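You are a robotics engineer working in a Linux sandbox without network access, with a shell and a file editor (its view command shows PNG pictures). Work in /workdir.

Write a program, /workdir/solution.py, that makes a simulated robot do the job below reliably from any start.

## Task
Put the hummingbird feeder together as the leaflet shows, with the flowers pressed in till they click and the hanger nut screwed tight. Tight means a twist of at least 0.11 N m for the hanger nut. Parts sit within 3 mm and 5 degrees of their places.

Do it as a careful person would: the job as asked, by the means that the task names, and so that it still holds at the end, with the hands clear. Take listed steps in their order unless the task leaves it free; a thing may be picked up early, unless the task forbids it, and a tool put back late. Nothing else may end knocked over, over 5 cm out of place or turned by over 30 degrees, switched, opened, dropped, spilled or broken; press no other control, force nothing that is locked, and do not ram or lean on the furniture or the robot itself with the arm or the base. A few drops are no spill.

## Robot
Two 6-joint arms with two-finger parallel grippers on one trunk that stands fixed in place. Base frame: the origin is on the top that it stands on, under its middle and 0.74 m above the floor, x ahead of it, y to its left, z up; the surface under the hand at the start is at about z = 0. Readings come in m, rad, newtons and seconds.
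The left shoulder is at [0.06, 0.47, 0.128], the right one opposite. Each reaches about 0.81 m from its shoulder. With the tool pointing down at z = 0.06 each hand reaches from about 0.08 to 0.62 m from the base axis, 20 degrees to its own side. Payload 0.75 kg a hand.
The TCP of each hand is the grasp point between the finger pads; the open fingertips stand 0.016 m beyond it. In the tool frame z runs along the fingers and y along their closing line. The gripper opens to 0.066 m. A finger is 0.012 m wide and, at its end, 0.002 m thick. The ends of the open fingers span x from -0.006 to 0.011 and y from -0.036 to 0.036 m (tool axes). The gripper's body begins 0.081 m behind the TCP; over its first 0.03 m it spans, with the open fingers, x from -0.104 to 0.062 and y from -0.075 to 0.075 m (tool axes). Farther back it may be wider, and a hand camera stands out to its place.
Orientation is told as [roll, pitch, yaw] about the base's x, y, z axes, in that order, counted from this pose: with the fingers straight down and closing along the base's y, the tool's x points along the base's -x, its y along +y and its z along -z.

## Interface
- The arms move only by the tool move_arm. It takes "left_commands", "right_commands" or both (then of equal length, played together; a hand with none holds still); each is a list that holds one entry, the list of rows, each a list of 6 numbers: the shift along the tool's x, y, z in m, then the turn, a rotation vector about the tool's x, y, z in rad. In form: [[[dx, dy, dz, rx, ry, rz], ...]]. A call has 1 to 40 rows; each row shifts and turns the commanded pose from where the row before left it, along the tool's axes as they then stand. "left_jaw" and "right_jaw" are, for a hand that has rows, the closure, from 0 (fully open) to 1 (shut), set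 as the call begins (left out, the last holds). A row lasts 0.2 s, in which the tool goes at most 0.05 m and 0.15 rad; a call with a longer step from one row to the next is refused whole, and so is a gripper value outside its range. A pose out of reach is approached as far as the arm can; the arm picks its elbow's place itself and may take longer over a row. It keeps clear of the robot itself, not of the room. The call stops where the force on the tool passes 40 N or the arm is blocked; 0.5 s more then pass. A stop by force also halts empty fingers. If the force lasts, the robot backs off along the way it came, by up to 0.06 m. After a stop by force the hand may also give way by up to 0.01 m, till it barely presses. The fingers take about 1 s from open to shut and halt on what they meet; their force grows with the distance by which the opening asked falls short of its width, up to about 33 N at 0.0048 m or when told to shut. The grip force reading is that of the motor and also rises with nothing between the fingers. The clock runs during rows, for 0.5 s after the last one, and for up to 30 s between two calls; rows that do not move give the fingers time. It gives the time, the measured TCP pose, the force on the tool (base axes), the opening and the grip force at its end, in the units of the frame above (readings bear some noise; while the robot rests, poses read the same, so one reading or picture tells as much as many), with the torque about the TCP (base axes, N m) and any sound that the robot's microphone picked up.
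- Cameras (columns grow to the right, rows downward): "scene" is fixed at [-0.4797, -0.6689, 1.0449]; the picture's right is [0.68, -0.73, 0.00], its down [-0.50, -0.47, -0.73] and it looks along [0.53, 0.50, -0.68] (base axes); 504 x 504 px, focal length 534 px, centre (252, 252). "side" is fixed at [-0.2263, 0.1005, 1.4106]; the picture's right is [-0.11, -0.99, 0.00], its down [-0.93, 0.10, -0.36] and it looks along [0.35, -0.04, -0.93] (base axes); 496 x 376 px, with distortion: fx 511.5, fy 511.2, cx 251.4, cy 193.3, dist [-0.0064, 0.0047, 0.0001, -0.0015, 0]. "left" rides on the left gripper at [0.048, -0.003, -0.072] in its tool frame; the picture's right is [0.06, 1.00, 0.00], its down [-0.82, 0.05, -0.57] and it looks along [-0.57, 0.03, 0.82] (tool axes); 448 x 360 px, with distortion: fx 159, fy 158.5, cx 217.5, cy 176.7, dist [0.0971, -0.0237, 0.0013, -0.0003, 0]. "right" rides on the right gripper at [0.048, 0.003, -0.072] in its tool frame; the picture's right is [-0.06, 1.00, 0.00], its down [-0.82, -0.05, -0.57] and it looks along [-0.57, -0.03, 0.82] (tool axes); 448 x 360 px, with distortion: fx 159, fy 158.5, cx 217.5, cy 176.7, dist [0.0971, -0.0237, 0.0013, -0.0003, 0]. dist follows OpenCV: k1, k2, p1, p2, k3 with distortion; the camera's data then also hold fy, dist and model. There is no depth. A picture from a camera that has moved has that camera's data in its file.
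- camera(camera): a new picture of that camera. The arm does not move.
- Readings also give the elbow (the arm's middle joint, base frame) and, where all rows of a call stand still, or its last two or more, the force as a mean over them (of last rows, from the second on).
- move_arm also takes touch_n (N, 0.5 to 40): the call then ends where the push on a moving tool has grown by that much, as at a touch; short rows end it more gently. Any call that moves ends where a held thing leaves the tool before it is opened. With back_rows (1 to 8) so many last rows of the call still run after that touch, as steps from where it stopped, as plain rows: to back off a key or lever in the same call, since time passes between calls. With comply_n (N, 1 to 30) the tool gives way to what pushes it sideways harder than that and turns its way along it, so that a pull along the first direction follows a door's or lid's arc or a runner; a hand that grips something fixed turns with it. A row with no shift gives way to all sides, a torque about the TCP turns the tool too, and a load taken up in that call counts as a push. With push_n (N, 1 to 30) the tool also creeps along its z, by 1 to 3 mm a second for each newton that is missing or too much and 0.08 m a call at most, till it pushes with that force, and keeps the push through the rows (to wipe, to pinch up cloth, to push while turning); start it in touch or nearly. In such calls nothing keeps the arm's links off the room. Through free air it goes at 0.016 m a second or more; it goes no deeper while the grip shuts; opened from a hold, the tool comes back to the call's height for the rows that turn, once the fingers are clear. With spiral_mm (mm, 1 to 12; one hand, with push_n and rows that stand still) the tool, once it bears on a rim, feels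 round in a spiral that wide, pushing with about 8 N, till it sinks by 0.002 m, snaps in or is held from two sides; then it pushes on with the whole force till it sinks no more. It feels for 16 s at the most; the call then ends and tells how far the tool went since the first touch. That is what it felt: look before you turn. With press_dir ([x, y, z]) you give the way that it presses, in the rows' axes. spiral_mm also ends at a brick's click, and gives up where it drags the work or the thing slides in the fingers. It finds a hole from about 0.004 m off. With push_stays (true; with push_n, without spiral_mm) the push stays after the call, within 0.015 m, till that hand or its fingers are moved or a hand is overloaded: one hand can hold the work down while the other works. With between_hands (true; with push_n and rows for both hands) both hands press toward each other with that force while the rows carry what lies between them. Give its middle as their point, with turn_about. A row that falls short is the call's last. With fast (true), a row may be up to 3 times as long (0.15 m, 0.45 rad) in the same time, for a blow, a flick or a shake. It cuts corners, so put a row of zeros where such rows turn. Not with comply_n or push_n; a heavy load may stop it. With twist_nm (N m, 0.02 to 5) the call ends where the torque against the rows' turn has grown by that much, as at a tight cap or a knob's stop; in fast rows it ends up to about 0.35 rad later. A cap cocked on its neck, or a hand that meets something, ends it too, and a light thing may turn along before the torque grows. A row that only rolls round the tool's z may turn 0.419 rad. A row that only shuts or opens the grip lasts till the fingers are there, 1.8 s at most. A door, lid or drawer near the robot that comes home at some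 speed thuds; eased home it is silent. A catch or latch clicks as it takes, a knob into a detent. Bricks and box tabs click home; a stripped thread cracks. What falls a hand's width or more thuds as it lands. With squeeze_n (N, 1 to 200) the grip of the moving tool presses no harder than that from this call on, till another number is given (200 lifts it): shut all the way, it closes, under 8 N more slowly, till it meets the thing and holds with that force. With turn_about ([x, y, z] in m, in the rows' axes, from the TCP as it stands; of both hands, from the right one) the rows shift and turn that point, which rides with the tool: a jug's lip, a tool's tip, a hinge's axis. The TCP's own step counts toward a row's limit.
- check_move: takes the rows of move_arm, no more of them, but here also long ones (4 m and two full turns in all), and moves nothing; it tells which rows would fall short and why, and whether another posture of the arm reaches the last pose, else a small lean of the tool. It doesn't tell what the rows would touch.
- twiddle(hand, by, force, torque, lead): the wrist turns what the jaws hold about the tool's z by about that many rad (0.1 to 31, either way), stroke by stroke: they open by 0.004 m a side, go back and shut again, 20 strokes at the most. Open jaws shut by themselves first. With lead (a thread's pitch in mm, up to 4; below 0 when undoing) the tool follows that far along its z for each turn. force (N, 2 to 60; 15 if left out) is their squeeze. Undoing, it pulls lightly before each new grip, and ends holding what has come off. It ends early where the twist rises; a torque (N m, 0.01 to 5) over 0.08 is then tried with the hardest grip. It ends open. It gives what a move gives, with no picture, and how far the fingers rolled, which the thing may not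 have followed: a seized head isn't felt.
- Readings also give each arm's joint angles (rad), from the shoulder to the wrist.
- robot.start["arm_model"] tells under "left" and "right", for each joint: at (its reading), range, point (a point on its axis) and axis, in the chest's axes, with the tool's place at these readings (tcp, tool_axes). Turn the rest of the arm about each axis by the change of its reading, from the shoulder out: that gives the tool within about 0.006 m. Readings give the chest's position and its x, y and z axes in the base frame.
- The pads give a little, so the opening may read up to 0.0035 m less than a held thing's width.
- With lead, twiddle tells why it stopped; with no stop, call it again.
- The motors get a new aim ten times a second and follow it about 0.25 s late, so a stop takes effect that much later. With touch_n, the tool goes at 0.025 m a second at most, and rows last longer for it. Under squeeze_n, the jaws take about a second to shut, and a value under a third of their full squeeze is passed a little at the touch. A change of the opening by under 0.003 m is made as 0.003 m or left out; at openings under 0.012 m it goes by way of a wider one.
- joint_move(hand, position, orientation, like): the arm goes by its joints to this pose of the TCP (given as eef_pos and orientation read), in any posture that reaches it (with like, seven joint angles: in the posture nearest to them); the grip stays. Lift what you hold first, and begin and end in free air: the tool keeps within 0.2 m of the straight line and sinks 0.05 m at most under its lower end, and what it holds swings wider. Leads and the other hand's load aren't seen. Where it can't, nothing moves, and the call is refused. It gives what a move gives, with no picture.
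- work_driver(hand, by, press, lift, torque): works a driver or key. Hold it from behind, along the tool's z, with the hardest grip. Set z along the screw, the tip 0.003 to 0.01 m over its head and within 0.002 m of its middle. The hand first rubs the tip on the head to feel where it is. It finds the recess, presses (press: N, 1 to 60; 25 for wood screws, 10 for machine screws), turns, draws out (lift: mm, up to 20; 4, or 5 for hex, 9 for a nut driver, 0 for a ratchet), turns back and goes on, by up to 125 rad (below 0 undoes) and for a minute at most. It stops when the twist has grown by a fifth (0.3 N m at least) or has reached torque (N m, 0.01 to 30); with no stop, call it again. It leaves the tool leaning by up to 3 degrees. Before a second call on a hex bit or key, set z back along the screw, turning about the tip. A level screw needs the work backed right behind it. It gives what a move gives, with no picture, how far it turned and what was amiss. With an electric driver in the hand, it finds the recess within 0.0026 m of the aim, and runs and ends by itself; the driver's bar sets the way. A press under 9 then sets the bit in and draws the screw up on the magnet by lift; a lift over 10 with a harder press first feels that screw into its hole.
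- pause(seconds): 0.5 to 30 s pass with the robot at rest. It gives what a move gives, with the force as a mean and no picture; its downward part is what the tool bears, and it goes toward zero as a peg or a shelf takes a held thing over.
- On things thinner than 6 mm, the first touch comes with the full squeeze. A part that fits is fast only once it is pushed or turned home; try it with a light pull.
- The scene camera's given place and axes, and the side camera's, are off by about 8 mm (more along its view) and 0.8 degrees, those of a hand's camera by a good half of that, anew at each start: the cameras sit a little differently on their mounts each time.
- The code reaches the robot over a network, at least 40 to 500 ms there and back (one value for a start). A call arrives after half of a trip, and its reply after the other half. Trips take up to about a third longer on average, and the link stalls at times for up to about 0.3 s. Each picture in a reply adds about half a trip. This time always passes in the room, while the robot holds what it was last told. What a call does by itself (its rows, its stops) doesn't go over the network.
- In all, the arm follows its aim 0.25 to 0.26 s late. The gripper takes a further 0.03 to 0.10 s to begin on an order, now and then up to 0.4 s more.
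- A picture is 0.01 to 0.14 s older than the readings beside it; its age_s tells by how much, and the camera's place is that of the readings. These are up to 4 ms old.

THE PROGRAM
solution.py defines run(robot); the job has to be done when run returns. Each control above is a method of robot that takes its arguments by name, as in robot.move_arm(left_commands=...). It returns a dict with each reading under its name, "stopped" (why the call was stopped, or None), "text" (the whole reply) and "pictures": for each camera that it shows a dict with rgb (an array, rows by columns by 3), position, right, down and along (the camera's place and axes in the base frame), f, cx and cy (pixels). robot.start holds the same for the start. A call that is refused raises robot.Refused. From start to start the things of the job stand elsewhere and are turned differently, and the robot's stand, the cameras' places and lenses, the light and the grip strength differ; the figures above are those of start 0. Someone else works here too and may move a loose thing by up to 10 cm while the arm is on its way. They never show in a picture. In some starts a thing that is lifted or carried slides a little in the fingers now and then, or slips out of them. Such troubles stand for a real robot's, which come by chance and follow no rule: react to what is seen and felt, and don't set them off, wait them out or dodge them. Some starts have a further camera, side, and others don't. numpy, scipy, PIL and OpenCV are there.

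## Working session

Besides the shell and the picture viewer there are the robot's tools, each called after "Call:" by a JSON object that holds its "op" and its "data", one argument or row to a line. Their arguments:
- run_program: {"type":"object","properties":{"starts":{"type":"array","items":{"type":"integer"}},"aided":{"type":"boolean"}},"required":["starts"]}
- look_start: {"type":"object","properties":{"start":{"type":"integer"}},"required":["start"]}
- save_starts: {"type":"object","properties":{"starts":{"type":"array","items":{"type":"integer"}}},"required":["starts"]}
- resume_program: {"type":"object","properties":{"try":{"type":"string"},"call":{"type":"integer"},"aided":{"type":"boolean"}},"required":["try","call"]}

Start 0 reads:
time: 0.0
left_eef_pos: [0.3556, 0.2189, 0.2158]
left_orientation: [0.012, 0.016, -0.002]
left_force: [-1.0, 0.5, 0.9]
left_ft_torque: [0.0, -0.01, 0.0]
left_grip_width: 0.066
left_grip_force: 0.1
left_joint angles: [0.703, 0.11, 0.0, 1.475, 0.002, 1.578, 0.7]
left_elbow: [0.1298, 0.4098, 0.42]
right_eef_pos: [0.3347, -0.1118, 0.2504]
right_orientation: [-0.017, 0.012, 0.011]
right_force: [-0.6, 0.7, -0.4]
right_ft_torque: [0.02, -0.03, -0.02]
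right_grip_width: 0.066
right_grip_force: 0.0
right_joint angles: [0.916, 0.363, 0.0, 0.997, 0.0, 1.803, 0.906]
right_elbow: [0.1592, -0.3413, 0.3871]
chest position: [-0.0001, 0.0002, 0.1279]
chest axes: [[1.0, 0.0004, 0.0], [-0.0004, 1.0, 0.0], [0.0, 0.0, 1.0]]
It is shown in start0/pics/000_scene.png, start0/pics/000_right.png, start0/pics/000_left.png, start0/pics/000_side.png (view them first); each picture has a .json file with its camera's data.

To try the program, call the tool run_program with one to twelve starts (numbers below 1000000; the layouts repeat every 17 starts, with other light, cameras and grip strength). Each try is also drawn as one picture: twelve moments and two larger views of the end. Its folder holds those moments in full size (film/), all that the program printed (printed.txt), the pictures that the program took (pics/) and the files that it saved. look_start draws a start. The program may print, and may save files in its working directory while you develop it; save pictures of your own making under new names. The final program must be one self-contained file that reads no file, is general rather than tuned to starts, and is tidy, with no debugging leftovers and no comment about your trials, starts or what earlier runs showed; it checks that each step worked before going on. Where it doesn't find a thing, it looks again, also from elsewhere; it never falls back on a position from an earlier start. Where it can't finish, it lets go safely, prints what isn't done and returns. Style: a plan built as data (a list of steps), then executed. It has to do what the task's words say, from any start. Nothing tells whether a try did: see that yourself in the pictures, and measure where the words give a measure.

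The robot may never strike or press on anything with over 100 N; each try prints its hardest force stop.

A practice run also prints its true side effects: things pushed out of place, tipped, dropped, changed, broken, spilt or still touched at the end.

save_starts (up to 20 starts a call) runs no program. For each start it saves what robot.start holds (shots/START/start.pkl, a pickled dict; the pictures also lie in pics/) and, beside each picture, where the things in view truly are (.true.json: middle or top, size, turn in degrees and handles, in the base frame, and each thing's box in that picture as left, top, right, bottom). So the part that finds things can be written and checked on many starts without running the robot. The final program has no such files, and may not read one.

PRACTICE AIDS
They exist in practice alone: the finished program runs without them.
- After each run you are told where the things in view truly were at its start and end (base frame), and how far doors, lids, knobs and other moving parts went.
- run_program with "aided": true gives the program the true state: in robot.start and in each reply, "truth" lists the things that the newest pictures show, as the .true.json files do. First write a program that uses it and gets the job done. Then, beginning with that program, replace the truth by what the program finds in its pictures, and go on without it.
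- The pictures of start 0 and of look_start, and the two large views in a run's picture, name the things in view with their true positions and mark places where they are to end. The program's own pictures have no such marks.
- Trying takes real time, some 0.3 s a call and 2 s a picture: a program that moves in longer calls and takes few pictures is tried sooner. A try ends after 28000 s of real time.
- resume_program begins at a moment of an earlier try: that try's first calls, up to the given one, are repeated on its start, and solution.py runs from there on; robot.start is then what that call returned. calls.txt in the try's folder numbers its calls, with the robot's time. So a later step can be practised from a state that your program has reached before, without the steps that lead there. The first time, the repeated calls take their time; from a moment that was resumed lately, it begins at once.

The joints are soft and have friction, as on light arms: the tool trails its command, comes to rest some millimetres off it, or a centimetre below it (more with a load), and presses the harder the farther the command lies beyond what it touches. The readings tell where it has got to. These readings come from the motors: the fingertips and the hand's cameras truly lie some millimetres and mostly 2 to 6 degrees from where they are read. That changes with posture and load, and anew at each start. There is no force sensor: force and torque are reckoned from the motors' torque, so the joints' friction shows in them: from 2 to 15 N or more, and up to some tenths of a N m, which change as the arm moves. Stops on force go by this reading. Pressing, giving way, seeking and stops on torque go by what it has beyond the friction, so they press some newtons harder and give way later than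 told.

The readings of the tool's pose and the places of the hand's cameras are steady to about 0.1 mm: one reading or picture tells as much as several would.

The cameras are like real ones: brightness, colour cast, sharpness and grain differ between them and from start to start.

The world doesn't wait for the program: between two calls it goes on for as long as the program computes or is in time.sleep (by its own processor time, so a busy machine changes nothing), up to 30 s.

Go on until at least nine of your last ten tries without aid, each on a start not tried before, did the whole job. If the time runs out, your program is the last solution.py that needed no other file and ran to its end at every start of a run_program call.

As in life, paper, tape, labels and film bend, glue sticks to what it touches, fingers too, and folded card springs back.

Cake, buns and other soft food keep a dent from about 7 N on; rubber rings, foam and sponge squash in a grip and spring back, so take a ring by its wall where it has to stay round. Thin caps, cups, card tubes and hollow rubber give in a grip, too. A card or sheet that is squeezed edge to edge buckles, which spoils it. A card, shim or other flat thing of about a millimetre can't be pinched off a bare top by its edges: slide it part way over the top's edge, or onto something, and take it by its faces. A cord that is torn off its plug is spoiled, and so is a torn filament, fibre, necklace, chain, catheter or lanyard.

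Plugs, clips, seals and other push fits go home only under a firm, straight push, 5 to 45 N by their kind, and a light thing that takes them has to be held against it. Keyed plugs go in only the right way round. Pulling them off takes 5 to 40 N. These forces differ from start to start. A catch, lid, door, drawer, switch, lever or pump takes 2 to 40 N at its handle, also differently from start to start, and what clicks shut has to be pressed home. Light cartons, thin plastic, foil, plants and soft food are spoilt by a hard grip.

```bash
cd /workdir; ls -laR . | head -50; nproc; free -g; python3 -c "import sys, numpy, scipy, cv2, PIL; print(sys.version, numpy.__version__, scipy.__version__, cv2.__version__, PIL.__version__)"; for f in start0/pics/*.json; do echo $f; cat $f; echo; done
```

```text
.:
total 16
drwxr-xr-x  4 agent agent 4096 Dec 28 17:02 .
drwxr-xr-x 22 root  root  4096 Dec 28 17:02 ..
drwxr-xr-x  2 agent agent 4096 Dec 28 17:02 pics
drwxr-xr-x  3 agent agent 4096 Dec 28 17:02 start0

./pics:
total 8
drwxr-xr-x 2 agent agent 4096 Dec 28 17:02 .
drwxr-xr-x 4 agent agent 4096 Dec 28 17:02 ..

./start0:
total 12
drwxr-xr-x 3 agent agent 4096 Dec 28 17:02 .
drwxr-xr-x 4 agent agent 4096 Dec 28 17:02 ..
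drwxr-xr-x 2 agent agent 4096 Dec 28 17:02 pics

./start0/pics:
total 1268
drwxr-xr-x 2 agent agent   4096 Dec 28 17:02 .
drwxr-xr-x 3 agent agent   4096 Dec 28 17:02 ..
-rw-r--r-- 1 agent agent    274 Jan  1  1970 000_left.json
-rw-r--r-- 1 agent agent 271704 Jan  1  1970 000_left.png
-rw-r--r-- 1 agent agent    279 Jan  1  1970 000_right.json
-rw-r--r-- 1 agent agent 226282 Jan  1  1970 000_right.png
-rw-r--r-- 1 agent agent    198 Jan  1  1970 000_scene.json
-rw-r--r-- 1 agent agent 481741 Jan  1  1970 000_scene.png
-rw-r--r-- 1 agent agent    278 Jan  1  1970 000_side.json
-rw-r--r-- 1 agent agent 284623 Jan  1  1970 000_side.png
2
               total        used        free      shared  buff/cache   available
Mem:               3           0           3           0           0           3
Swap:              0           0           0
3.13.15 (main, Aug  5 2026, 12:25:43) [GCC 15.3.0] 2.3.5 1.16.1 4.12.0 12.3.0
start0/pics/000_left.json
{"position": [0.31, 0.2158, 0.2875], "right": [-0.0569, 0.9983, 0.0125], "down": [0.8267, 0.0401, 0.5612], "along": [0.5598, 0.0422, -0.8275], "f": 159.0, "cx": 217.5, "cy": 176.7, "fy": 158.5, "dist": [0.0971, -0.0237, 0.0013, -0.0003, 0], "model": "radial", "age_s": 0.02}
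start0/pics/000_right.json
{"position": [0.2885, -0.1084, 0.3222], "right": [0.0498, 0.9986, -0.019], "down": [0.8248, -0.0305, 0.5647], "along": [0.5632, -0.0437, -0.8251], "f": 159.0, "cx": 217.5, "cy": 176.7, "fy": 158.5, "dist": [0.0971, -0.0237, 0.0013, -0.0003, 0], "model": "radial", "age_s": 0.037}
start0/pics/000_scene.json
{"position": [-0.4797, -0.6689, 1.0449], "right": [0.6815, -0.7318, 0.0], "down": [-0.501, -0.4666, -0.7289], "along": [0.5334, 0.4967, -0.6846], "f": 534.0, "cx": 252.0, "cy": 252.0, "age_s": 0.09}
start0/pics/000_side.json
{"position": [-0.2263, 0.1005, 1.4106], "right": [-0.1122, -0.9937, 0.0], "down": [-0.9289, 0.1049, -0.3552], "along": [0.353, -0.0398, -0.9348], "f": 511.5, "cx": 251.4, "cy": 193.3, "fy": 511.2, "dist": [-0.0064, 0.0047, 0.0001, -0.0015, 0], "model": "radial", "age_s": 0.117}
```

View /workdir/start0/pics/000_scene.png

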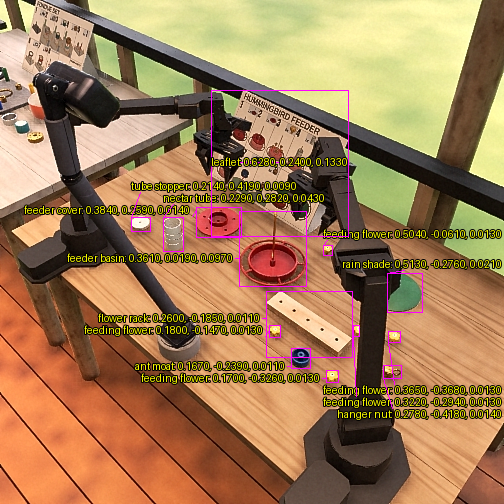

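View /workdir/start0/pics/000_right.png

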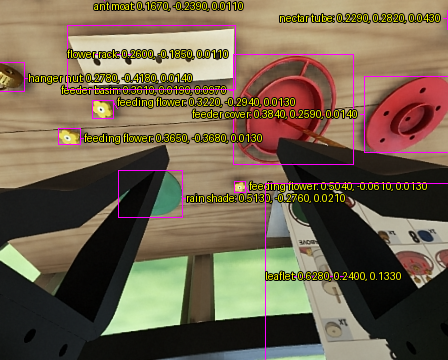

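View /workdir/start0/pics/000_left.png

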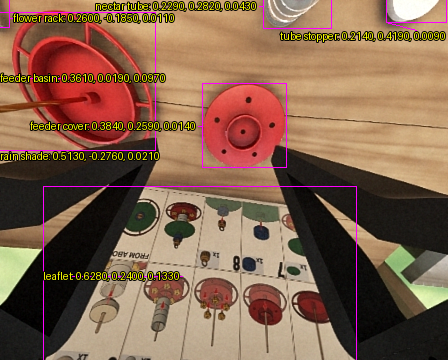

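View /workdir/start0/pics/000_side.png

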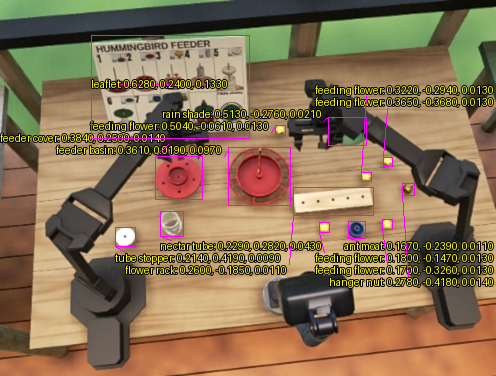

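Call:
{"op": "save_starts", "data": {
  "starts": [0,1,2,3,4,5,6,7,8,9,10,11,12,13,14,15,16]
}}

```text
shots/0: start.pkl, pics/000_scene.true.json, pics/000_right.true.json, pics/000_left.true.json, pics/000_side.true.json
shots/1: start.pkl, pics/000_scene.true.json, pics/000_right.true.json, pics/000_left.true.json, pics/000_side.true.json
shots/2: start.pkl, pics/000_scene.true.json, pics/000_right.true.json, pics/000_left.true.json, pics/000_side.true.json
shots/3: start.pkl, pics/000_scene.true.json, pics/000_right.true.json, pics/000_left.true.json, pics/000_side.true.json
shots/4: start.pkl, pics/000_scene.true.json, pics/000_right.true.json, pics/000_left.true.json, pics/000_side.true.json
shots/5: start.pkl, pics/000_scene.true.json, pics/000_right.true.json, pics/000_left.true.json, pics/000_side.true.json
shots/6: start.pkl, pics/000_scene.true.json, pics/000_right.true.json, pics/000_left.true.json, pics/000_side.true.json
shots/7: start.pkl, pics/000_scene.true.json, pics/000_right.true.json, pics/000_left.true.json, pics/000_side.true.json
shots/8: start.pkl, pics/000_scene.true.json, pics/000_right.true.json, pics/000_left.true.json, pics/000_side.true.json
shots/9: start.pkl, pics/000_scene.true.json, pics/000_right.true.json, pics/000_left.true.json, pics/000_side.true.json
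shots/10: start.pkl, pics/000_scene.true.json, pics/000_right.true.json, pics/000_left.true.json, pics/000_side.true.json
shots/11: start.pkl, pics/000_scene.true.json, pics/000_right.true.json, pics/000_left.true.json, pics/000_side.true.json
shots/12: start.pkl, pics/000_scene.true.json, pics/000_right.true.json, pics/000_left.true.json, pics/000_side.true.json
shots/13: start.pkl, pics/000_scene.true.json, pics/000_right.true.json, pics/000_left.true.json, pics/000_side.true.json
shots/14: start.pkl, pics/000_scene.true.json, pics/000_right.true.json, pics/000_left.true.json, pics/000_side.true.json
shots/15: start.pkl, pics/000_scene.true.json, pics/000_right.true.json, pics/000_left.true.json, pics/000_side.true.json
shots/16: start.pkl, pics/000_scene.true.json, pics/000_right.true.json, pics/000_left.true.json, pics/000_side.true.json
```

```bash
cd /workdir; ls -R shots/0; cat shots/0/pics/000_scene.true.json; echo; python3 -c "
import pickle, numpy as np
d=pickle.load(open('shots/0/start.pkl','rb'))
for k,v in d.items():
    if k=='pictures':
        for c,p in v.items():
            print(c,{kk:(vv if kk!='rgb' else vv.shape) for kk,vv in p.items()})
    else: print(k,':',v)
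"
```

```text
shots/0:
pics
start.pkl

shots/0/pics:
000_left.json
000_left.png
000_left.true.json
000_right.json
000_right.png
000_right.true.json
000_scene.json
000_scene.png
000_scene.true.json
000_side.json
000_side.png
000_side.true.json
{"time_s": 0.0, "things": [{"name": "feeder basin", "centre": [0.361, 0.019, 0.097], "size": [0.185, 0.186, 0.195], "yaw": -89.0, "tilt": 0, "foot_top_z": [0.0, 0.195], "box": [239, 211, 306, 286]}, {"name": "feeder cover", "centre": [0.384, 0.259, 0.014], "size": [0.138, 0.138, 0.027], "yaw": -126.0, "tilt": 0, "foot_top_z": [0.0, 0.027], "box": [196, 207, 241, 237]}, {"name": "nectar tube", "centre": [0.229, 0.282, 0.043], "size": [0.05, 0.05, 0.085], "yaw": -33.0, "tilt": 0, "foot_top_z": [0.0, 0.085], "box": [163, 217, 183, 251]}, {"name": "tube stopper", "centre": [0.214, 0.419, 0.009], "size": [0.054, 0.054, 0.017], "yaw": 100.0, "tilt": 0, "foot_top_z": [0.0, 0.017], "box": [131, 217, 150, 231]}, {"name": "rain shade", "centre": [0.513, -0.276, 0.021], "size": [0.15, 0.15, 0.041], "yaw": 132.0, "tilt": 0, "foot_top_z": [0.0, 0.041], "box": [387, 273, 422, 312]}, {"name": "ant moat", "centre": [0.167, -0.239, 0.011], "size": [0.044, 0.044, 0.022], "yaw": 109.0, "tilt": 0, "foot_top_z": [0.0, 0.022], "box": [291, 348, 310, 368]}, {"name": "feeding flower", "centre": [0.18, -0.147, 0.013], "size": [0.027, 0.026, 0.025], "yaw": 135.0, "tilt": 0, "foot_top_z": [0.0, 0.025], "box": [269, 325, 280, 337]}, {"name": "feeding flower", "centre": [0.17, -0.326, 0.013], "size": [0.027, 0.026, 0.025], "yaw": -78.0, "tilt": 0, "foot_top_z": [0.0, 0.025], "box": [326, 370, 338, 382]}, {"name": "feeding flower", "centre": [0.365, -0.368, 0.013], "size": [0.027, 0.026, 0.025], "yaw": -115.0, "tilt": 0, "foot_top_z": [0.0, 0.025], "box": [388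, 331, 400, 342]}, {"name": "feeding flower", "centre": [0.504, -0.061, 0.013], "size": [0.027, 0.026, 0.025], "yaw": -59.0, "tilt": 0, "foot_top_z": [0.0, 0.025], "box": [323, 245, 332, 255]}, {"name": "feeding flower", "centre": [0.322, -0.294, 0.013], "size": [0.027, 0.026, 0.025], "yaw": -163.0, "tilt": 0, "foot_top_z": [0.0, 0.025], "box": [353, 325, 359, 336]}, {"name": "hanger nut", "centre": [0.278, -0.418, 0.014], "size": [0.028, 0.028, 0.037], "yaw": -64.0, "tilt": 90, "foot_top_z": [0.0, 0.028], "box": [383, 365, 401, 378]}, {"name": "flower rack", "centre": [0.26, -0.185, 0.011], "size": [0.226, 0.056, 0.022], "yaw": -90.0, "tilt": 0, "foot_top_z": [0.0, 0.022], "box": [266, 291, 352, 357]}, {"name": "leaflet", "centre": [0.628, 0.24, 0.133], "size": [0.42, 0.193, 0.265], "yaw": -93.0, "tilt": 0, "foot_top_z": [0.0, 0.265], "box": [211, 90, 348, 236]}]}
stopped : None
text : time: 0.0
left_eef_pos: [0.3556, 0.2189, 0.2158]
left_orientation: [0.012, 0.016, -0.002]
left_force: [-1.0, 0.5, 0.9]
left_ft_torque: [0.0, -0.01, 0.0]
left_grip_width: 0.066
left_grip_force: 0.1
left_joint angles: [0.703, 0.11, 0.0, 1.475, 0.002, 1.578, 0.7]
left_elbow: [0.1298, 0.4098, 0.42]
right_eef_pos: [0.3347, -0.1118, 0.2504]
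right_orientation: [-0.017, 0.012, 0.011]
right_force: [-0.6, 0.7, -0.4]
right_ft_torque: [0.02, -0.03, -0.02]
right_grip_width: 0.066
right_grip_force: 0.0
right_joint angles: [0.916, 0.363, 0.0, 0.997, 0.0, 1.803, 0.906]
right_elbow: [0.1592, -0.3413, 0.3871]
chest position: [-0.0001, 0.0002, 0.1279]
chest axes: [[1.0, 0.0004, 0.0], [-0.0004, 1.0, 0.0], [0.0, 0.0, 1.0]]
time : 0.0
left_eef_pos : [0.3556, 0.2189, 0.2158]
left_orientation : [0.012, 0.016, -0.002]
left_force : [-1.0, 0.5, 0.9]
left_ft_torque : [0.0, -0.01, 0.0]
left_grip_width : 0.066
left_grip_force : 0.1
left_joint angles : [0.703, 0.11, 0.0, 1.475, 0.002, 1.578, 0.7]
left_elbow : [0.1298, 0.4098, 0.42]
right_eef_pos : [0.3347, -0.1118, 0.2504]
right_orientation : [-0.017, 0.012, 0.011]
right_force : [-0.6, 0.7, -0.4]
right_ft_torque : [0.02, -0.03, -0.02]
right_grip_width : 0.066
right_grip_force : 0.0
right_joint angles : [0.916, 0.363, 0.0, 0.997, 0.0, 1.803, 0.906]
right_elbow : [0.1592, -0.3413, 0.3871]
chest position : [-0.0001, 0.0002, 0.1279]
chest axes : [[1.0, 0.0004, 0.0], [-0.0004, 1.0, 0.0], [0.0, 0.0, 1.0]]
scene {'position': array([-0.4797, -0.6689,  1.0449]), 'right': array([ 0.6815, -0.7318,  0.    ]), 'down': array([-0.501 , -0.4666, -0.7289]), 'along': array([ 0.5334,  0.4967, -0.6846]), 'f': 534.0, 'cx': 252.0, 'cy': 252.0, 'age_s': 0.09, 'rgb': (504, 504, 3)}
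right {'position': array([ 0.2885, -0.1084,  0.3222]), 'right': array([ 0.0498,  0.9986, -0.019 ]), 'down': array([ 0.8248, -0.0305,  0.5647]), 'along': array([ 0.5632, -0.0437, -0.8251]), 'f': 159.0, 'cx': 217.5, 'cy': 176.7, 'fy': 158.5, 'dist': array([ 0.0971, -0.0237,  0.0013, -0.0003,  0.    ]), 'model': 'radial', 'age_s': 0.037, 'rgb': (360, 448, 3)}
left {'position': array([0.31  , 0.2158, 0.2875]), 'right': array([-0.0569,  0.9983,  0.0125]), 'down': array([0.8267, 0.0401, 0.5612]), 'along': array([ 0.5598,  0.0422, -0.8275]), 'f': 159.0, 'cx': 217.5, 'cy': 176.7, 'fy': 158.5, 'dist': array([ 0.0971, -0.0237,  0.0013, -0.0003,  0.    ]), 'model': 'radial', 'age_s': 0.02, 'rgb': (360, 448, 3)}
side {'position': array([-0.2263,  0.1005,  1.4106]), 'right': array([-0.1122, -0.9937,  0.    ]), 'down': array([-0.9289,  0.1049, -0.3552]), 'along': array([ 0.353 , -0.0398, -0.9348]), 'f': 511.5, 'cx': 251.4, 'cy': 193.3, 'fy': 511.2, 'dist': array([-0.0064,  0.0047,  0.0001, -0.0015,  0.    ]), 'model': 'radial', 'age_s': 0.117, 'rgb': (376, 496, 3)}
arm_model : {'left': {'at': [0.70372, 0.11013, 0.0, 1.47498, 0.00122, 1.57778, 0.69988], 'range': [[-3.05433, 3.05433], [-1.81514, 1.22173], [0.0, 0.0], [0.03491, 3.10669], [-3.05433, 3.05433], [-1.8326, 2.19911], [-3.05433, 3.05433]], 'point': [[0.06, 0.47, -0.048], [0.06, 0.47, 0.0], [0.06, 0.47, 0.0], [0.1303, 0.4104, 0.2917], [0.2828, 0.281, 0.2888], [0.359, 0.2163, 0.2874], [0.3572, 0.2176, 0.1826]], 'axis': [[0.0, 0.0, -1.0], [0.647, 0.7625, 0.0], [0.0, 0.0, 0.0], [0.647, 0.7625, 0.0], [-0.7624, 0.647, 0.0143], [0.647, 0.7625, -0.0013], [0.0171, -0.0129, 0.9998]], 'slides': [False, False, False, False, False, False, False], 'tcp': [0.3557, 0.2188, 0.0877], 'tool_axes': [[-0.9999, 0.0029, 0.0164], [0.0031, 0.9999, 0.0128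], [-0.0163, 0.0129, -0.9998]]}, 'right': {'at': [0.91665, 0.36268, 0.0, 0.99711, 0.00017, 1.8031, 0.90635], 'range': [[-3.05433, 3.05433], [-1.81514, 1.22173], [0.0, 0.0], [0.03491, 3.10669], [-3.05433, 3.05433], [-1.8326, 2.19911], [-3.05433, 3.05433]], 'point': [[0.06, -0.47, -0.048], [0.06, -0.47, 0.0], [0.06, -0.47, 0.0], [0.1587, -0.3413, 0.2594], [0.2777, -0.1862, 0.3012], [0.3372, -0.1086, 0.3222], [0.3358, -0.1103, 0.2175]], 'axis': [[0.0, 0.0, 1.0], [-0.7935, 0.6085, 0.0], [0.0, 0.0, 0.0], [-0.7935, 0.6085, 0.0], [0.595, 0.776, 0.2093], [-0.7936, 0.6085, 0.0001], [-0.0132, -0.017, -0.9998]], 'slides': [False, False, False, False, False, False, False], 'tcp': [0.3346, -0.1119, 0.1225], 'tool_axes': [[-0.9999, -0.0094, 0.0125], [-0.0096, 0.9998, -0.0168], [-0.0124, -0.017, -0.9998]]}}
```

```bash
cd /workdir; python3 -c "
import json
for s in range(17):
    import glob
    seen={}
    for f in sorted(glob.glob(f'shots/{s}/pics/*.true.json')):
        d=json.load(open(f))
        if s==0 and 'scene' in f: print(type(d))
    print(s, len(glob.glob(f'shots/{s}/pics/*.png')))
"; which gcc g++ cc; pip list 2>/dev/null
```

```text
<class 'dict'>
0 4
1 4
2 4
3 4
4 4
5 4
6 4
7 4
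8 4
9 4
10 4
11 4
12 4
13 4
14 4
15 4
16 4which: no gcc in (/usr/local/sbin:/usr/local/bin:/usr/sbin:/usr/bin:/sbin:/bin)
which: no g++ in (/usr/local/sbin:/usr/local/bin:/usr/sbin:/usr/bin:/sbin:/bin)
which: no cc in (/usr/local/sbin:/usr/local/bin:/usr/sbin:/usr/bin:/sbin:/bin)
```

```bash
cd /workdir; mkdir -p dev; cat > dev/common.py <<'EOF'
import pickle, json, glob, numpy as np, cv2
def load(s):
    return pickle.load(open(f'/workdir/shots/{s}/start.pkl','rb'))
def truth(s):
    out=[]
    for f in sorted(glob.glob(f'/workdir/shots/{s}/pics/*.true.json')):
        for t in json.load(open(f))['things']:
            if not any(o['name']==t['name'] and o['centre']==t['centre'] for o in out): out.append(t)
    return out
def save(name, rgb, k=1, interp=cv2.INTER_CUBIC):
    if k!=1: rgb=cv2.resize(rgb,None,fx=k,fy=k,interpolation=interp)
    cv2.imwrite(name, rgb[...,::-1] if rgb.ndim==3 else rgb)
def grid(ims, cols):
    h=max(i.shape[0] for i in ims); w=max(i.shape[1] for i in ims)
    rows=(len(ims)+cols-1)//cols
    G=np.zeros((rows*h,cols*w,3),np.uint8)
    for n,i in enumerate(ims):
        if i.ndim==2: i=np.dstack([i]*3)
        G[n//cols*h:n//cols*h+i.shape[0], n%cols*w:n%cols*w+i.shape[1]]=i
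    return G
EOF
cd dev; python3 -c "
from common import *
for s in range(17):
    d=load(s)
    print('---',s,list(d['pictures']), d['left_eef_pos'], d['right_eef_pos'], d['chest position'])
    for t in sorted(truth(s),key=lambda t:t['name']): print('  ',t['name'],t['centre'],t['size'],t['yaw'],t['tilt'])
save('g1.png',grid([load(s)['pictures']['scene']['rgb'] for s in range(9)],3))
save('g2.png',grid([load(s)['pictures']['scene']['rgb'] for s in range(9,17)],3))
"
```

```text
--- 0 ['scene', 'right', 'left', 'side'] [0.3556, 0.2189, 0.2158] [0.3347, -0.1118, 0.2504] [-0.0001, 0.0002, 0.1279]
   ant moat [0.167, -0.239, 0.011] [0.044, 0.044, 0.022] 109.0 0
   feeder basin [0.361, 0.019, 0.097] [0.185, 0.186, 0.195] -89.0 0
   feeder cover [0.384, 0.259, 0.014] [0.138, 0.138, 0.027] -126.0 0
   feeding flower [0.18, -0.147, 0.013] [0.027, 0.026, 0.025] 135.0 0
   feeding flower [0.17, -0.326, 0.013] [0.027, 0.026, 0.025] -78.0 0
   feeding flower [0.365, -0.368, 0.013] [0.027, 0.026, 0.025] -115.0 0
   feeding flower [0.504, -0.061, 0.013] [0.027, 0.026, 0.025] -59.0 0
   feeding flower [0.322, -0.294, 0.013] [0.027, 0.026, 0.025] -163.0 0
   flower rack [0.26, -0.185, 0.011] [0.226, 0.056, 0.022] -90.0 0
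   hanger nut [0.278, -0.418, 0.014] [0.028, 0.028, 0.037] -64.0 90
   leaflet [0.628, 0.24, 0.133] [0.42, 0.193, 0.265] -93.0 0
   nectar tube [0.229, 0.282, 0.043] [0.05, 0.05, 0.085] -33.0 0
   rain shade [0.513, -0.276, 0.021] [0.15, 0.15, 0.041] 132.0 0
   tube stopper [0.214, 0.419, 0.009] [0.054, 0.054, 0.017] 100.0 0
--- 1 ['scene', 'right', 'left', 'side'] [0.3398, 0.0943, 0.2142] [0.2985, -0.1896, 0.2547] [0.0002, -0.0002, 0.1281]
   ant moat [0.361, -0.496, 0.011] [0.044, 0.044, 0.022] 85.0 0
   feeder basin [0.355, -0.141, 0.097] [0.185, 0.186, 0.195] -90.0 0
   feeder cover [0.373, 0.092, 0.014] [0.138, 0.138, 0.027] -126.0 0
   feeding flower [0.172, -0.094, 0.013] [0.027, 0.026, 0.025] 96.0 0
   feeding flower [0.42, -0.521, 0.013] [0.027, 0.026, 0.025] 0.0 0
   feeding flower [0.465, -0.476, 0.013] [0.027, 0.026, 0.025] 167.0 0
   feeding flower [0.478, -0.231, 0.013] [0.027, 0.026, 0.025] 109.0 0
   feeding flower [0.345, -0.298, 0.013] [0.027, 0.026, 0.025] -17.0 180
   flower rack [0.248, -0.341, 0.011] [0.226, 0.056, 0.022] -89.0 0
   hanger nut [0.076, -0.239, 0.014] [0.028, 0.028, 0.037] -168.0 90
   leaflet [0.657, 0.032, 0.133] [0.42, 0.193, 0.265] -91.0 0
   nectar tube [0.183, 0.058, 0.043] [0.05, 0.05, 0.085] -111.0 0
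   rain shade [0.524, -0.349, 0.021] [0.15, 0.15, 0.041] -91.0 0
   tube stopper [0.205, 0.238, 0.009] [0.054, 0.054, 0.017] -110.0 0
--- 2 ['scene', 'right', 'left', 'side'] [0.2867, 0.0216, 0.2142] [0.3495, -0.2751, 0.2175] [-0.0002, -0.0001, 0.1281]
   ant moat [0.038, -0.301, 0.011] [0.044, 0.044, 0.022] 105.0 0
   feeder basin [0.287, 0.017, 0.097] [0.185, 0.186, 0.195] -161.0 0
   feeder cover [0.219, 0.345, 0.014] [0.138, 0.138, 0.027] 105.0 0
   feeding flower [0.302, -0.409, 0.013] [0.027, 0.026, 0.025] -107.0 0
   feeding flower [0.321, -0.49, 0.013] [0.027, 0.026, 0.025] -35.0 0
   feeding flower [0.122, -0.247, 0.013] [0.027, 0.026, 0.025] -5.0 0
   feeding flower [0.11, -0.328, 0.013] [0.027, 0.026, 0.025] 92.0 0
   feeding flower [0.251, -0.498, 0.013] [0.027, 0.026, 0.025] 71.0 0
   flower rack [0.21, -0.235, 0.011] [0.226, 0.056, 0.022] -90.0 0
   hanger nut [0.238, -0.442, 0.014] [0.028, 0.028, 0.037] -28.0 90
   leaflet [0.595, 0.149, 0.133] [0.42, 0.193, 0.265] -87.0 0
   nectar tube [0.16, 0.188, 0.043] [0.05, 0.05, 0.085] -91.0 0
   rain shade [0.373, -0.202, 0.021] [0.15, 0.15, 0.041] -177.0 0
   tube stopper [0.401, 0.265, 0.009] [0.054, 0.054, 0.017] 75.0 0
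--- 3 ['scene', 'right', 'left', 'side'] [0.3482, 0.0534, 0.2132] [0.3113, -0.2801, 0.2704] [0.0, -0.0, 0.1281]
   ant moat [0.063, -0.231, 0.011] [0.044, 0.044, 0.022] 80.0 0
   feeder basin [0.394, -0.065, 0.097] [0.185, 0.186, 0.195] -75.0 0
   feeder cover [0.167, 0.26, 0.014] [0.138, 0.138, 0.027] -112.0 0
   feeding flower [0.31, -0.394, 0.013] [0.027, 0.026, 0.025] 168.0 0
   feeding flower [0.321, -0.524, 0.013] [0.027, 0.026, 0.025] -73.0 0
   feeding flower [0.47, -0.444, 0.013] [0.027, 0.026, 0.025] -168.0 0
   feeding flower [0.205, -0.186, 0.013] [0.027, 0.026, 0.025] 91.0 0
   feeding flower [0.342, -0.327, 0.013] [0.027, 0.026, 0.025] -167.0 0
   flower rack [0.26, -0.285, 0.011] [0.226, 0.056, 0.022] -90.0 0
   hanger nut [0.412, -0.507, 0.014] [0.028, 0.028, 0.037] -11.0 90
   leaflet [0.651, 0.09, 0.133] [0.42, 0.193, 0.265] -87.0 0
   nectar tube [0.344, 0.299, 0.043] [0.05, 0.05, 0.085] -81.0 0
   rain shade [0.53, -0.296, 0.021] [0.15, 0.15, 0.041] -103.0 0
   tube stopper [0.355, 0.139, 0.009] [0.054, 0.054, 0.017] 0.0 0
--- 4 ['scene', 'right', 'left', 'side'] [0.3481, 0.0547, 0.2136] [0.2963, -0.2966, 0.2972] [0.0001, 0.0002, 0.128]
   ant moat [0.435, -0.453, 0.011] [0.044, 0.044, 0.022] 94.0 0
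   feeder basin [0.267, 0.026, 0.097] [0.185, 0.186, 0.195] -89.0 0
   feeder cover [0.205, 0.286, 0.014] [0.138, 0.138, 0.027] 9.0 0
   feeding flower [0.111, -0.286, 0.013] [0.027, 0.026, 0.025] -57.0 0
   feeding flower [0.136, -0.054, 0.013] [0.027, 0.026, 0.025] 146.0 0
   feeding flower [0.257, -0.14, 0.013] [0.027, 0.026, 0.025] 54.0 0
   feeding flower [0.196, -0.452, 0.013] [0.027, 0.026, 0.025] -114.0 0
   feeding flower [0.397, -0.14, 0.013] [0.027, 0.026, 0.025] -94.0 0
   flower rack [0.287, -0.223, 0.011] [0.226, 0.056, 0.022] -99.0 0
   hanger nut [0.303, -0.382, 0.014] [0.028, 0.028, 0.037] -46.0 90
   leaflet [0.539, 0.147, 0.133] [0.42, 0.193, 0.265] -88.0 0
   nectar tube [0.226, 0.453, 0.043] [0.05, 0.05, 0.085] 165.0 0
   rain shade [0.557, -0.24, 0.021] [0.15, 0.15, 0.041] -175.0 0
   tube stopper [0.344, 0.294, 0.009] [0.054, 0.054, 0.017] -90.0 0
--- 5 ['scene', 'right', 'left', 'side'] [0.3221, 0.1434, 0.2152] [0.3185, -0.153, 0.274] [0.0, -0.0001, 0.1281]
   ant moat [0.343, -0.364, 0.011] [0.044, 0.044, 0.022] -7.0 0
   feeder basin [0.333, 0.029, 0.097] [0.185, 0.186, 0.195] -98.0 0
   feeder cover [0.197, 0.243, 0.014] [0.138, 0.138, 0.027] 79.0 0
   feeding flower [0.171, -0.364, 0.013] [0.027, 0.026, 0.025] 55.0 0
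   feeding flower [0.183, -0.001, 0.013] [0.027, 0.026, 0.025] 47.0 0
   feeding flower [0.203, -0.225, 0.013] [0.027, 0.026, 0.025] 35.0 0
   feeding flower [0.193, -0.126, 0.013] [0.027, 0.026, 0.025] 19.0 0
   feeding flower [0.312, -0.218, 0.013] [0.027, 0.026, 0.025] 41.0 0
   flower rack [0.26, -0.185, 0.011] [0.226, 0.056, 0.022] -90.0 0
   hanger nut [0.247, -0.4, 0.014] [0.028, 0.028, 0.037] 144.0 90
   leaflet [0.619, 0.239, 0.133] [0.42, 0.193, 0.265] -83.0 0
   nectar tube [0.203, 0.453, 0.043] [0.05, 0.05, 0.085] -178.0 0
   rain shade [0.496, -0.204, 0.021] [0.15, 0.15, 0.041] 88.0 0
   tube stopper [0.345, 0.458, 0.009] [0.054, 0.054, 0.017] -86.0 0
--- 6 ['scene', 'right', 'left', 'side'] [0.3417, 0.0882, 0.2488] [0.318, -0.1516, 0.2152] [0.0001, -0.0001, 0.128]
   ant moat [0.407, -0.395, 0.011] [0.044, 0.044, 0.022] 24.0 0
   feeder basin [0.251, -0.03, 0.097] [0.185, 0.186, 0.195] -87.0 0
   feeder cover [0.215, 0.181, 0.014] [0.138, 0.138, 0.027] -88.0 0
   feeding flower [0.119, -0.065, 0.013] [0.027, 0.026, 0.025] -6.0 0
   feeding flower [0.301, -0.405, 0.013] [0.027, 0.026, 0.025] -70.0 0
   feeding flower [0.066, -0.206, 0.013] [0.027, 0.026, 0.025] 16.0 0
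   feeding flower [0.071, -0.318, 0.013] [0.027, 0.026, 0.025] -64.0 0
   feeding flower [0.308, -0.48, 0.013] [0.027, 0.026, 0.025] 123.0 0
   flower rack [0.16, -0.235, 0.011] [0.226, 0.056, 0.022] -90.0 0
   hanger nut [0.001, -0.305, 0.014] [0.028, 0.028, 0.037] -3.0 90
   leaflet [0.496, 0.145, 0.133] [0.42, 0.193, 0.265] -91.0 0
   nectar tube [0.045, 0.14, 0.043] [0.05, 0.05, 0.085] 150.0 0
   rain shade [0.439, -0.259, 0.021] [0.15, 0.15, 0.041] -99.0 0
   tube stopper [0.129, 0.339, 0.009] [0.054, 0.054, 0.017] -43.0 0
--- 7 ['scene', 'right', 'left', 'side'] [0.2935, 0.1985, 0.2758] [0.278, -0.0729, 0.249] [-0.0001, -0.0001, 0.1279]
   ant moat [0.275, -0.33, 0.011] [0.044, 0.044, 0.022] 90.0 0
   feeder basin [0.37, 0.02, 0.097] [0.185, 0.186, 0.195] -95.0 0
   feeder cover [0.439, 0.382, 0.014] [0.138, 0.138, 0.027] -1.0 0
   feeding flower [0.12, -0.224, 0.013] [0.027, 0.026, 0.025] 36.0 180
   feeding flower [0.269, -0.254, 0.013] [0.027, 0.026, 0.025] -105.0 0
   feeding flower [0.217, -0.392, 0.013] [0.027, 0.026, 0.025] -69.0 0
   feeding flower [0.207, -0.002, 0.013] [0.027, 0.026, 0.025] -2.0 0
   feeding flower [0.454, -0.316, 0.013] [0.027, 0.026, 0.025] 66.0 0
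   flower rack [0.202, -0.173, 0.011] [0.226, 0.056, 0.022] -75.0 0
   hanger nut [0.346, -0.449, 0.014] [0.028, 0.028, 0.037] -56.0 90
   leaflet [0.644, 0.142, 0.133] [0.42, 0.193, 0.265] -88.0 0
   nectar tube [0.398, 0.229, 0.043] [0.05, 0.05, 0.085] -170.0 0
   rain shade [0.457, -0.182, 0.021] [0.15, 0.15, 0.041] 89.0 0
   tube stopper [0.269, 0.39, 0.009] [0.054, 0.054, 0.017] -156.0 0
--- 8 ['scene', 'right', 'left', 'side'] [0.3756, 0.182, 0.2148] [0.3185, -0.1517, 0.253] [0.0, 0.0001, 0.128]
   ant moat [0.473, -0.359, 0.011] [0.044, 0.044, 0.022] 119.0 0
   feeder basin [0.355, 0.059, 0.097] [0.185, 0.186, 0.195] -90.0 0
   feeder cover [0.251, 0.307, 0.014] [0.138, 0.138, 0.027] -93.0 0
   feeding flower [0.194, 0.053, 0.013] [0.027, 0.026, 0.025] -4.0 0
   feeding flower [0.481, 0.11, 0.013] [0.027, 0.026, 0.025] 12.0 0
   feeding flower [0.327, -0.165, 0.013] [0.027, 0.026, 0.025] 76.0 0
   feeding flower [0.219, -0.289, 0.013] [0.027, 0.026, 0.025] 108.0 0
   feeding flower [0.175, -0.175, 0.013] [0.027, 0.026, 0.025] -100.0 0
   flower rack [0.207, -0.122, 0.011] [0.226, 0.056, 0.022] -70.0 0
   hanger nut [0.303, -0.351, 0.014] [0.028, 0.028, 0.037] -141.0 90
   leaflet [0.64, 0.293, 0.133] [0.42, 0.193, 0.265] -89.0 0
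   nectar tube [0.106, 0.314, 0.043] [0.05, 0.05, 0.085] 65.0 0
   rain shade [0.512, -0.173, 0.021] [0.15, 0.15, 0.041] -118.0 0
   tube stopper [0.448, 0.207, 0.009] [0.054, 0.054, 0.017] -124.0 0
--- 9 ['scene', 'right', 'left', 'side'] [0.3045, 0.2881, 0.3245] [0.3499, -0.0285, 0.2129] [0.0001, 0.0, 0.1279]
   ant moat [0.507, -0.013, 0.011] [0.044, 0.044, 0.022] -151.0 0
   feeder basin [0.376, 0.133, 0.097] [0.185, 0.186, 0.195] -90.0 0
   feeder cover [0.228, 0.368, 0.014] [0.138, 0.138, 0.027] 97.0 0
   feeding flower [0.161, 0.04, 0.013] [0.027, 0.026, 0.025] -85.0 0
   feeding flower [0.261, -0.27, 0.013] [0.027, 0.026, 0.025] -178.0 0
   feeding flower [0.434, -0.028, 0.013] [0.027, 0.026, 0.025] 174.0 0
   feeding flower [0.153, -0.241, 0.013] [0.027, 0.026, 0.025] 106.0 0
   feeding flower [0.224, 0.093, 0.013] [0.027, 0.026, 0.025] 57.0 0
   flower rack [0.227, -0.123, 0.011] [0.226, 0.056, 0.022] -102.0 0
   hanger nut [0.429, -0.347, 0.014] [0.028, 0.028, 0.037] -44.0 90
   leaflet [0.657, 0.338, 0.133] [0.42, 0.193, 0.265] -89.0 0
   nectar tube [0.314, 0.544, 0.043] [0.05, 0.05, 0.085] 180.0 0
   rain shade [0.53, -0.181, 0.021] [0.15, 0.15, 0.041] -76.0 0
   tube stopper [0.363, 0.353, 0.009] [0.054, 0.054, 0.017] -120.0 0
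--- 10 ['scene', 'right', 'left', 'side'] [0.36, 0.2116, 0.2154] [0.2792, -0.0673, 0.2647] [-0.0, -0.0001, 0.1278]
   ant moat [0.168, -0.344, 0.011] [0.044, 0.044, 0.022] 53.0 0
   feeder basin [0.351, 0.037, 0.097] [0.185, 0.186, 0.195] -99.0 0
   feeder cover [0.224, 0.286, 0.014] [0.138, 0.138, 0.027] -3.0 0
   feeding flower [0.177, 0.173, 0.013] [0.027, 0.026, 0.025] 7.0 0
   feeding flower [0.201, -0.414, 0.013] [0.027, 0.026, 0.025] 99.0 0
   feeding flower [0.209, -0.074, 0.013] [0.027, 0.026, 0.025] -24.0 0
   feeding flower [0.27, -0.421, 0.013] [0.027, 0.026, 0.025] 92.0 0
   feeding flower [0.511, -0.109, 0.013] [0.027, 0.026, 0.025] -74.0 0
   flower rack [0.26, -0.185, 0.011] [0.226, 0.056, 0.022] -90.0 0
   hanger nut [0.096, -0.282, 0.014] [0.028, 0.028, 0.037] 108.0 90
   leaflet [0.63, 0.159, 0.133] [0.42, 0.193, 0.265] -92.0 0
   nectar tube [0.475, 0.333, 0.043] [0.05, 0.05, 0.085] 176.0 0
   rain shade [0.392, -0.18, 0.021] [0.15, 0.15, 0.041] 95.0 0
   tube stopper [0.325, 0.453, 0.009] [0.054, 0.054, 0.017] 12.0 0
--- 11 ['scene', 'right', 'left', 'side'] [0.3212, 0.1464, 0.2153] [0.2734, -0.0882, 0.2145] [-0.0, -0.0001, 0.1279]
   ant moat [0.364, -0.324, 0.011] [0.044, 0.044, 0.022] -164.0 0
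   feeder basin [0.38, 0.022, 0.097] [0.185, 0.186, 0.195] -97.0 0
   feeder cover [0.17, 0.227, 0.014] [0.138, 0.138, 0.027] -75.0 0
   feeding flower [0.225, 0.063, 0.013] [0.027, 0.026, 0.025] -82.0 0
   feeding flower [0.349, -0.201, 0.013] [0.027, 0.026, 0.025] -49.0 0
   feeding flower [0.187, -0.171, 0.013] [0.027, 0.026, 0.025] 50.0 0
   feeding flower [0.307, -0.451, 0.013] [0.027, 0.026, 0.025] -21.0 0
   feeding flower [0.17, -0.269, 0.009] [0.027, 0.026, 0.025] -9.0 59
   flower rack [0.253, -0.206, 0.011] [0.226, 0.056, 0.022] -89.0 0
   hanger nut [0.067, -0.282, 0.014] [0.028, 0.028, 0.037] -93.0 90
   leaflet [0.624, 0.231, 0.133] [0.42, 0.193, 0.265] -86.0 0
   nectar tube [0.37, 0.271, 0.043] [0.05, 0.05, 0.085] 50.0 0
   rain shade [0.562, -0.252, 0.021] [0.15, 0.15, 0.041] 12.0 0
   tube stopper [0.328, 0.41, 0.009] [0.054, 0.054, 0.017] 77.0 0
--- 12 ['scene', 'right', 'left', 'side'] [0.3481, 0.2316, 0.2171] [0.3455, -0.0649, 0.2147] [-0.0, -0.0001, 0.128]
   ant moat [0.313, -0.451, 0.011] [0.044, 0.044, 0.022] -22.0 0
   feeder basin [0.4, 0.06, 0.097] [0.185, 0.186, 0.195] -104.0 0
   feeder cover [0.197, 0.31, 0.014] [0.138, 0.138, 0.027] -155.0 0
   feeding flower [0.244, 0.164, 0.013] [0.027, 0.026, 0.025] -105.0 0
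   feeding flower [0.207, -0.016, 0.013] [0.027, 0.026, 0.025] 67.0 0
   feeding flower [0.241, -0.43, 0.013] [0.027, 0.026, 0.025] -53.0 0
   feeding flower [0.467, -0.358, 0.013] [0.027, 0.026, 0.025] 51.0 0
   feeding flower [0.325, -0.383, 0.013] [0.027, 0.026, 0.025] -2.0 0
   flower rack [0.26, -0.185, 0.011] [0.226, 0.056, 0.022] -90.0 0
   hanger nut [0.179, -0.204, 0.014] [0.028, 0.028, 0.037] 167.0 90
   leaflet [0.637, 0.261, 0.133] [0.42, 0.193, 0.265] -89.0 0
   nectar tube [0.224, 0.071, 0.043] [0.05, 0.05, 0.085] 76.0 0
   rain shade [0.415, -0.204, 0.021] [0.15, 0.15, 0.041] -41.0 0
   tube stopper [0.363, 0.341, 0.009] [0.054, 0.054, 0.017] 127.0 0
--- 13 ['scene', 'right', 'left', 'side'] [0.3509, 0.0262, 0.2127] [0.2841, -0.2127, 0.3032] [0.0002, -0.0, 0.128]
   ant moat [0.2, -0.508, 0.011] [0.044, 0.044, 0.022] 71.0 0
   feeder basin [0.336, -0.05, 0.097] [0.185, 0.186, 0.195] -88.0 0
   feeder cover [0.241, 0.206, 0.014] [0.138, 0.138, 0.027] -178.0 0
   feeding flower [0.204, -0.391, 0.013] [0.027, 0.026, 0.025] -120.0 0
   feeding flower [0.175, 0.014, 0.013] [0.027, 0.026, 0.025] -40.0 0
   feeding flower [0.383, -0.463, 0.013] [0.027, 0.026, 0.025] -60.0 0
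   feeding flower [0.118, -0.357, 0.013] [0.027, 0.026, 0.025] 74.0 0
   feeding flower [0.269, -0.45, 0.013] [0.027, 0.026, 0.025] -23.0 0
   flower rack [0.21, -0.235, 0.011] [0.226, 0.056, 0.022] -90.0 0
   hanger nut [0.196, -0.088, 0.014] [0.028, 0.028, 0.037] 96.0 90
   leaflet [0.56, 0.065, 0.133] [0.42, 0.193, 0.265] -89.0 0
   nectar tube [0.371, 0.099, 0.043] [0.05, 0.05, 0.085] -129.0 0
   rain shade [0.375, -0.288, 0.021] [0.15, 0.15, 0.041] -172.0 0
   tube stopper [0.328, 0.406, 0.009] [0.054, 0.054, 0.017] -105.0 0
--- 14 ['scene', 'right', 'left', 'side'] [0.3182, 0.1539, 0.2677] [0.2742, -0.0877, 0.2569] [-0.0001, 0.0002, 0.128]
   ant moat [0.443, -0.336, 0.011] [0.044, 0.044, 0.022] 32.0 0
   feeder basin [0.355, 0.059, 0.097] [0.185, 0.186, 0.195] -90.0 0
   feeder cover [0.249, 0.387, 0.014] [0.138, 0.138, 0.027] -109.0 0
   feeding flower [0.164, 0.038, 0.013] [0.027, 0.026, 0.025] -19.0 0
   feeding flower [0.483, -0.017, 0.013] [0.027, 0.026, 0.025] -157.0 0
   feeding flower [0.27, -0.357, 0.013] [0.027, 0.026, 0.025] -131.0 0
   feeding flower [0.367, -0.279, 0.013] [0.027, 0.026, 0.025] 13.0 0
   feeding flower [0.181, -0.026, 0.013] [0.027, 0.026, 0.025] -131.0 0
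   flower rack [0.26, -0.135, 0.011] [0.226, 0.056, 0.022] -90.0 0
   hanger nut [0.049, -0.192, 0.014] [0.028, 0.028, 0.037] -43.0 90
   leaflet [0.601, 0.264, 0.133] [0.42, 0.193, 0.265] -102.0 0
   nectar tube [0.174, 0.105, 0.043] [0.05, 0.05, 0.085] -93.0 0
   rain shade [0.414, -0.165, 0.021] [0.15, 0.15, 0.041] -85.0 0
   tube stopper [0.175, 0.219, 0.009] [0.054, 0.054, 0.017] -107.0 0
--- 15 ['scene', 'right', 'left', 'side'] [0.3515, 0.3797, 0.3225] [0.287, -0.0048, 0.2132] [-0.0002, -0.0, 0.128]
   ant moat [0.43, -0.242, 0.011] [0.044, 0.044, 0.022] 21.0 0
   feeder basin [0.34, 0.127, 0.097] [0.185, 0.186, 0.195] -98.0 0
   feeder cover [0.372, 0.387, 0.014] [0.138, 0.138, 0.027] -44.0 0
   feeding flower [0.185, 0.149, 0.013] [0.027, 0.026, 0.025] -66.0 0
   feeding flower [0.167, -0.121, 0.013] [0.027, 0.026, 0.025] -60.0 0
   feeding flower [0.508, 0.023, 0.013] [0.027, 0.026, 0.025] 10.0 0
   feeding flower [0.314, -0.203, 0.013] [0.027, 0.026, 0.025] -151.0 0
   feeding flower [0.338, -0.143, 0.013] [0.027, 0.026, 0.025] -158.0 180
   flower rack [0.26, -0.085, 0.011] [0.226, 0.056, 0.022] -90.0 0
   hanger nut [0.101, -0.157, 0.014] [0.028, 0.028, 0.037] 104.0 90
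   leaflet [0.613, 0.328, 0.133] [0.42, 0.193, 0.265] -89.0 0
   nectar tube [0.224, 0.394, 0.043] [0.05, 0.05, 0.085] 136.0 0
   rain shade [0.582, -0.097, 0.021] [0.15, 0.15, 0.041] 82.0 0
   tube stopper [0.116, 0.258, 0.009] [0.054, 0.054, 0.017] 10.0 0
--- 16 ['scene', 'right', 'left', 'side'] [0.2714, 0.2281, 0.3081] [0.2868, -0.0176, 0.2142] [0.0001, -0.0001, 0.1281]
   ant moat [0.14, -0.344, 0.011] [0.044, 0.044, 0.022] -89.0 0
   feeder basin [0.41, 0.121, 0.097] [0.185, 0.186, 0.195] -94.0 0
   feeder cover [0.241, 0.33, 0.014] [0.138, 0.138, 0.027] 26.0 0
   feeding flower [0.165, 0.159, 0.013] [0.027, 0.026, 0.025] 173.0 0
   feeding flower [0.265, 0.148, 0.013] [0.027, 0.026, 0.025] -67.0 0
   feeding flower [0.459, -0.265, 0.013] [0.027, 0.026, 0.025] -125.0 0
   feeding flower [0.277, -0.33, 0.013] [0.027, 0.026, 0.025] 52.0 0
   feeding flower [0.189, -0.061, 0.013] [0.027, 0.026, 0.025] -173.0 0
   flower rack [0.26, -0.085, 0.011] [0.226, 0.056, 0.022] -90.0 0
   hanger nut [0.39, -0.301, 0.014] [0.028, 0.028, 0.037] -33.0 90
   leaflet [0.629, 0.3, 0.133] [0.42, 0.193, 0.265] -92.0 0
   nectar tube [0.418, 0.279, 0.043] [0.05, 0.05, 0.085] -121.0 0
   rain shade [0.5, -0.111, 0.021] [0.15, 0.15, 0.041] 97.0 0
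   tube stopper [0.442, 0.459, 0.009] [0.054, 0.054, 0.017] -69.0 0
```

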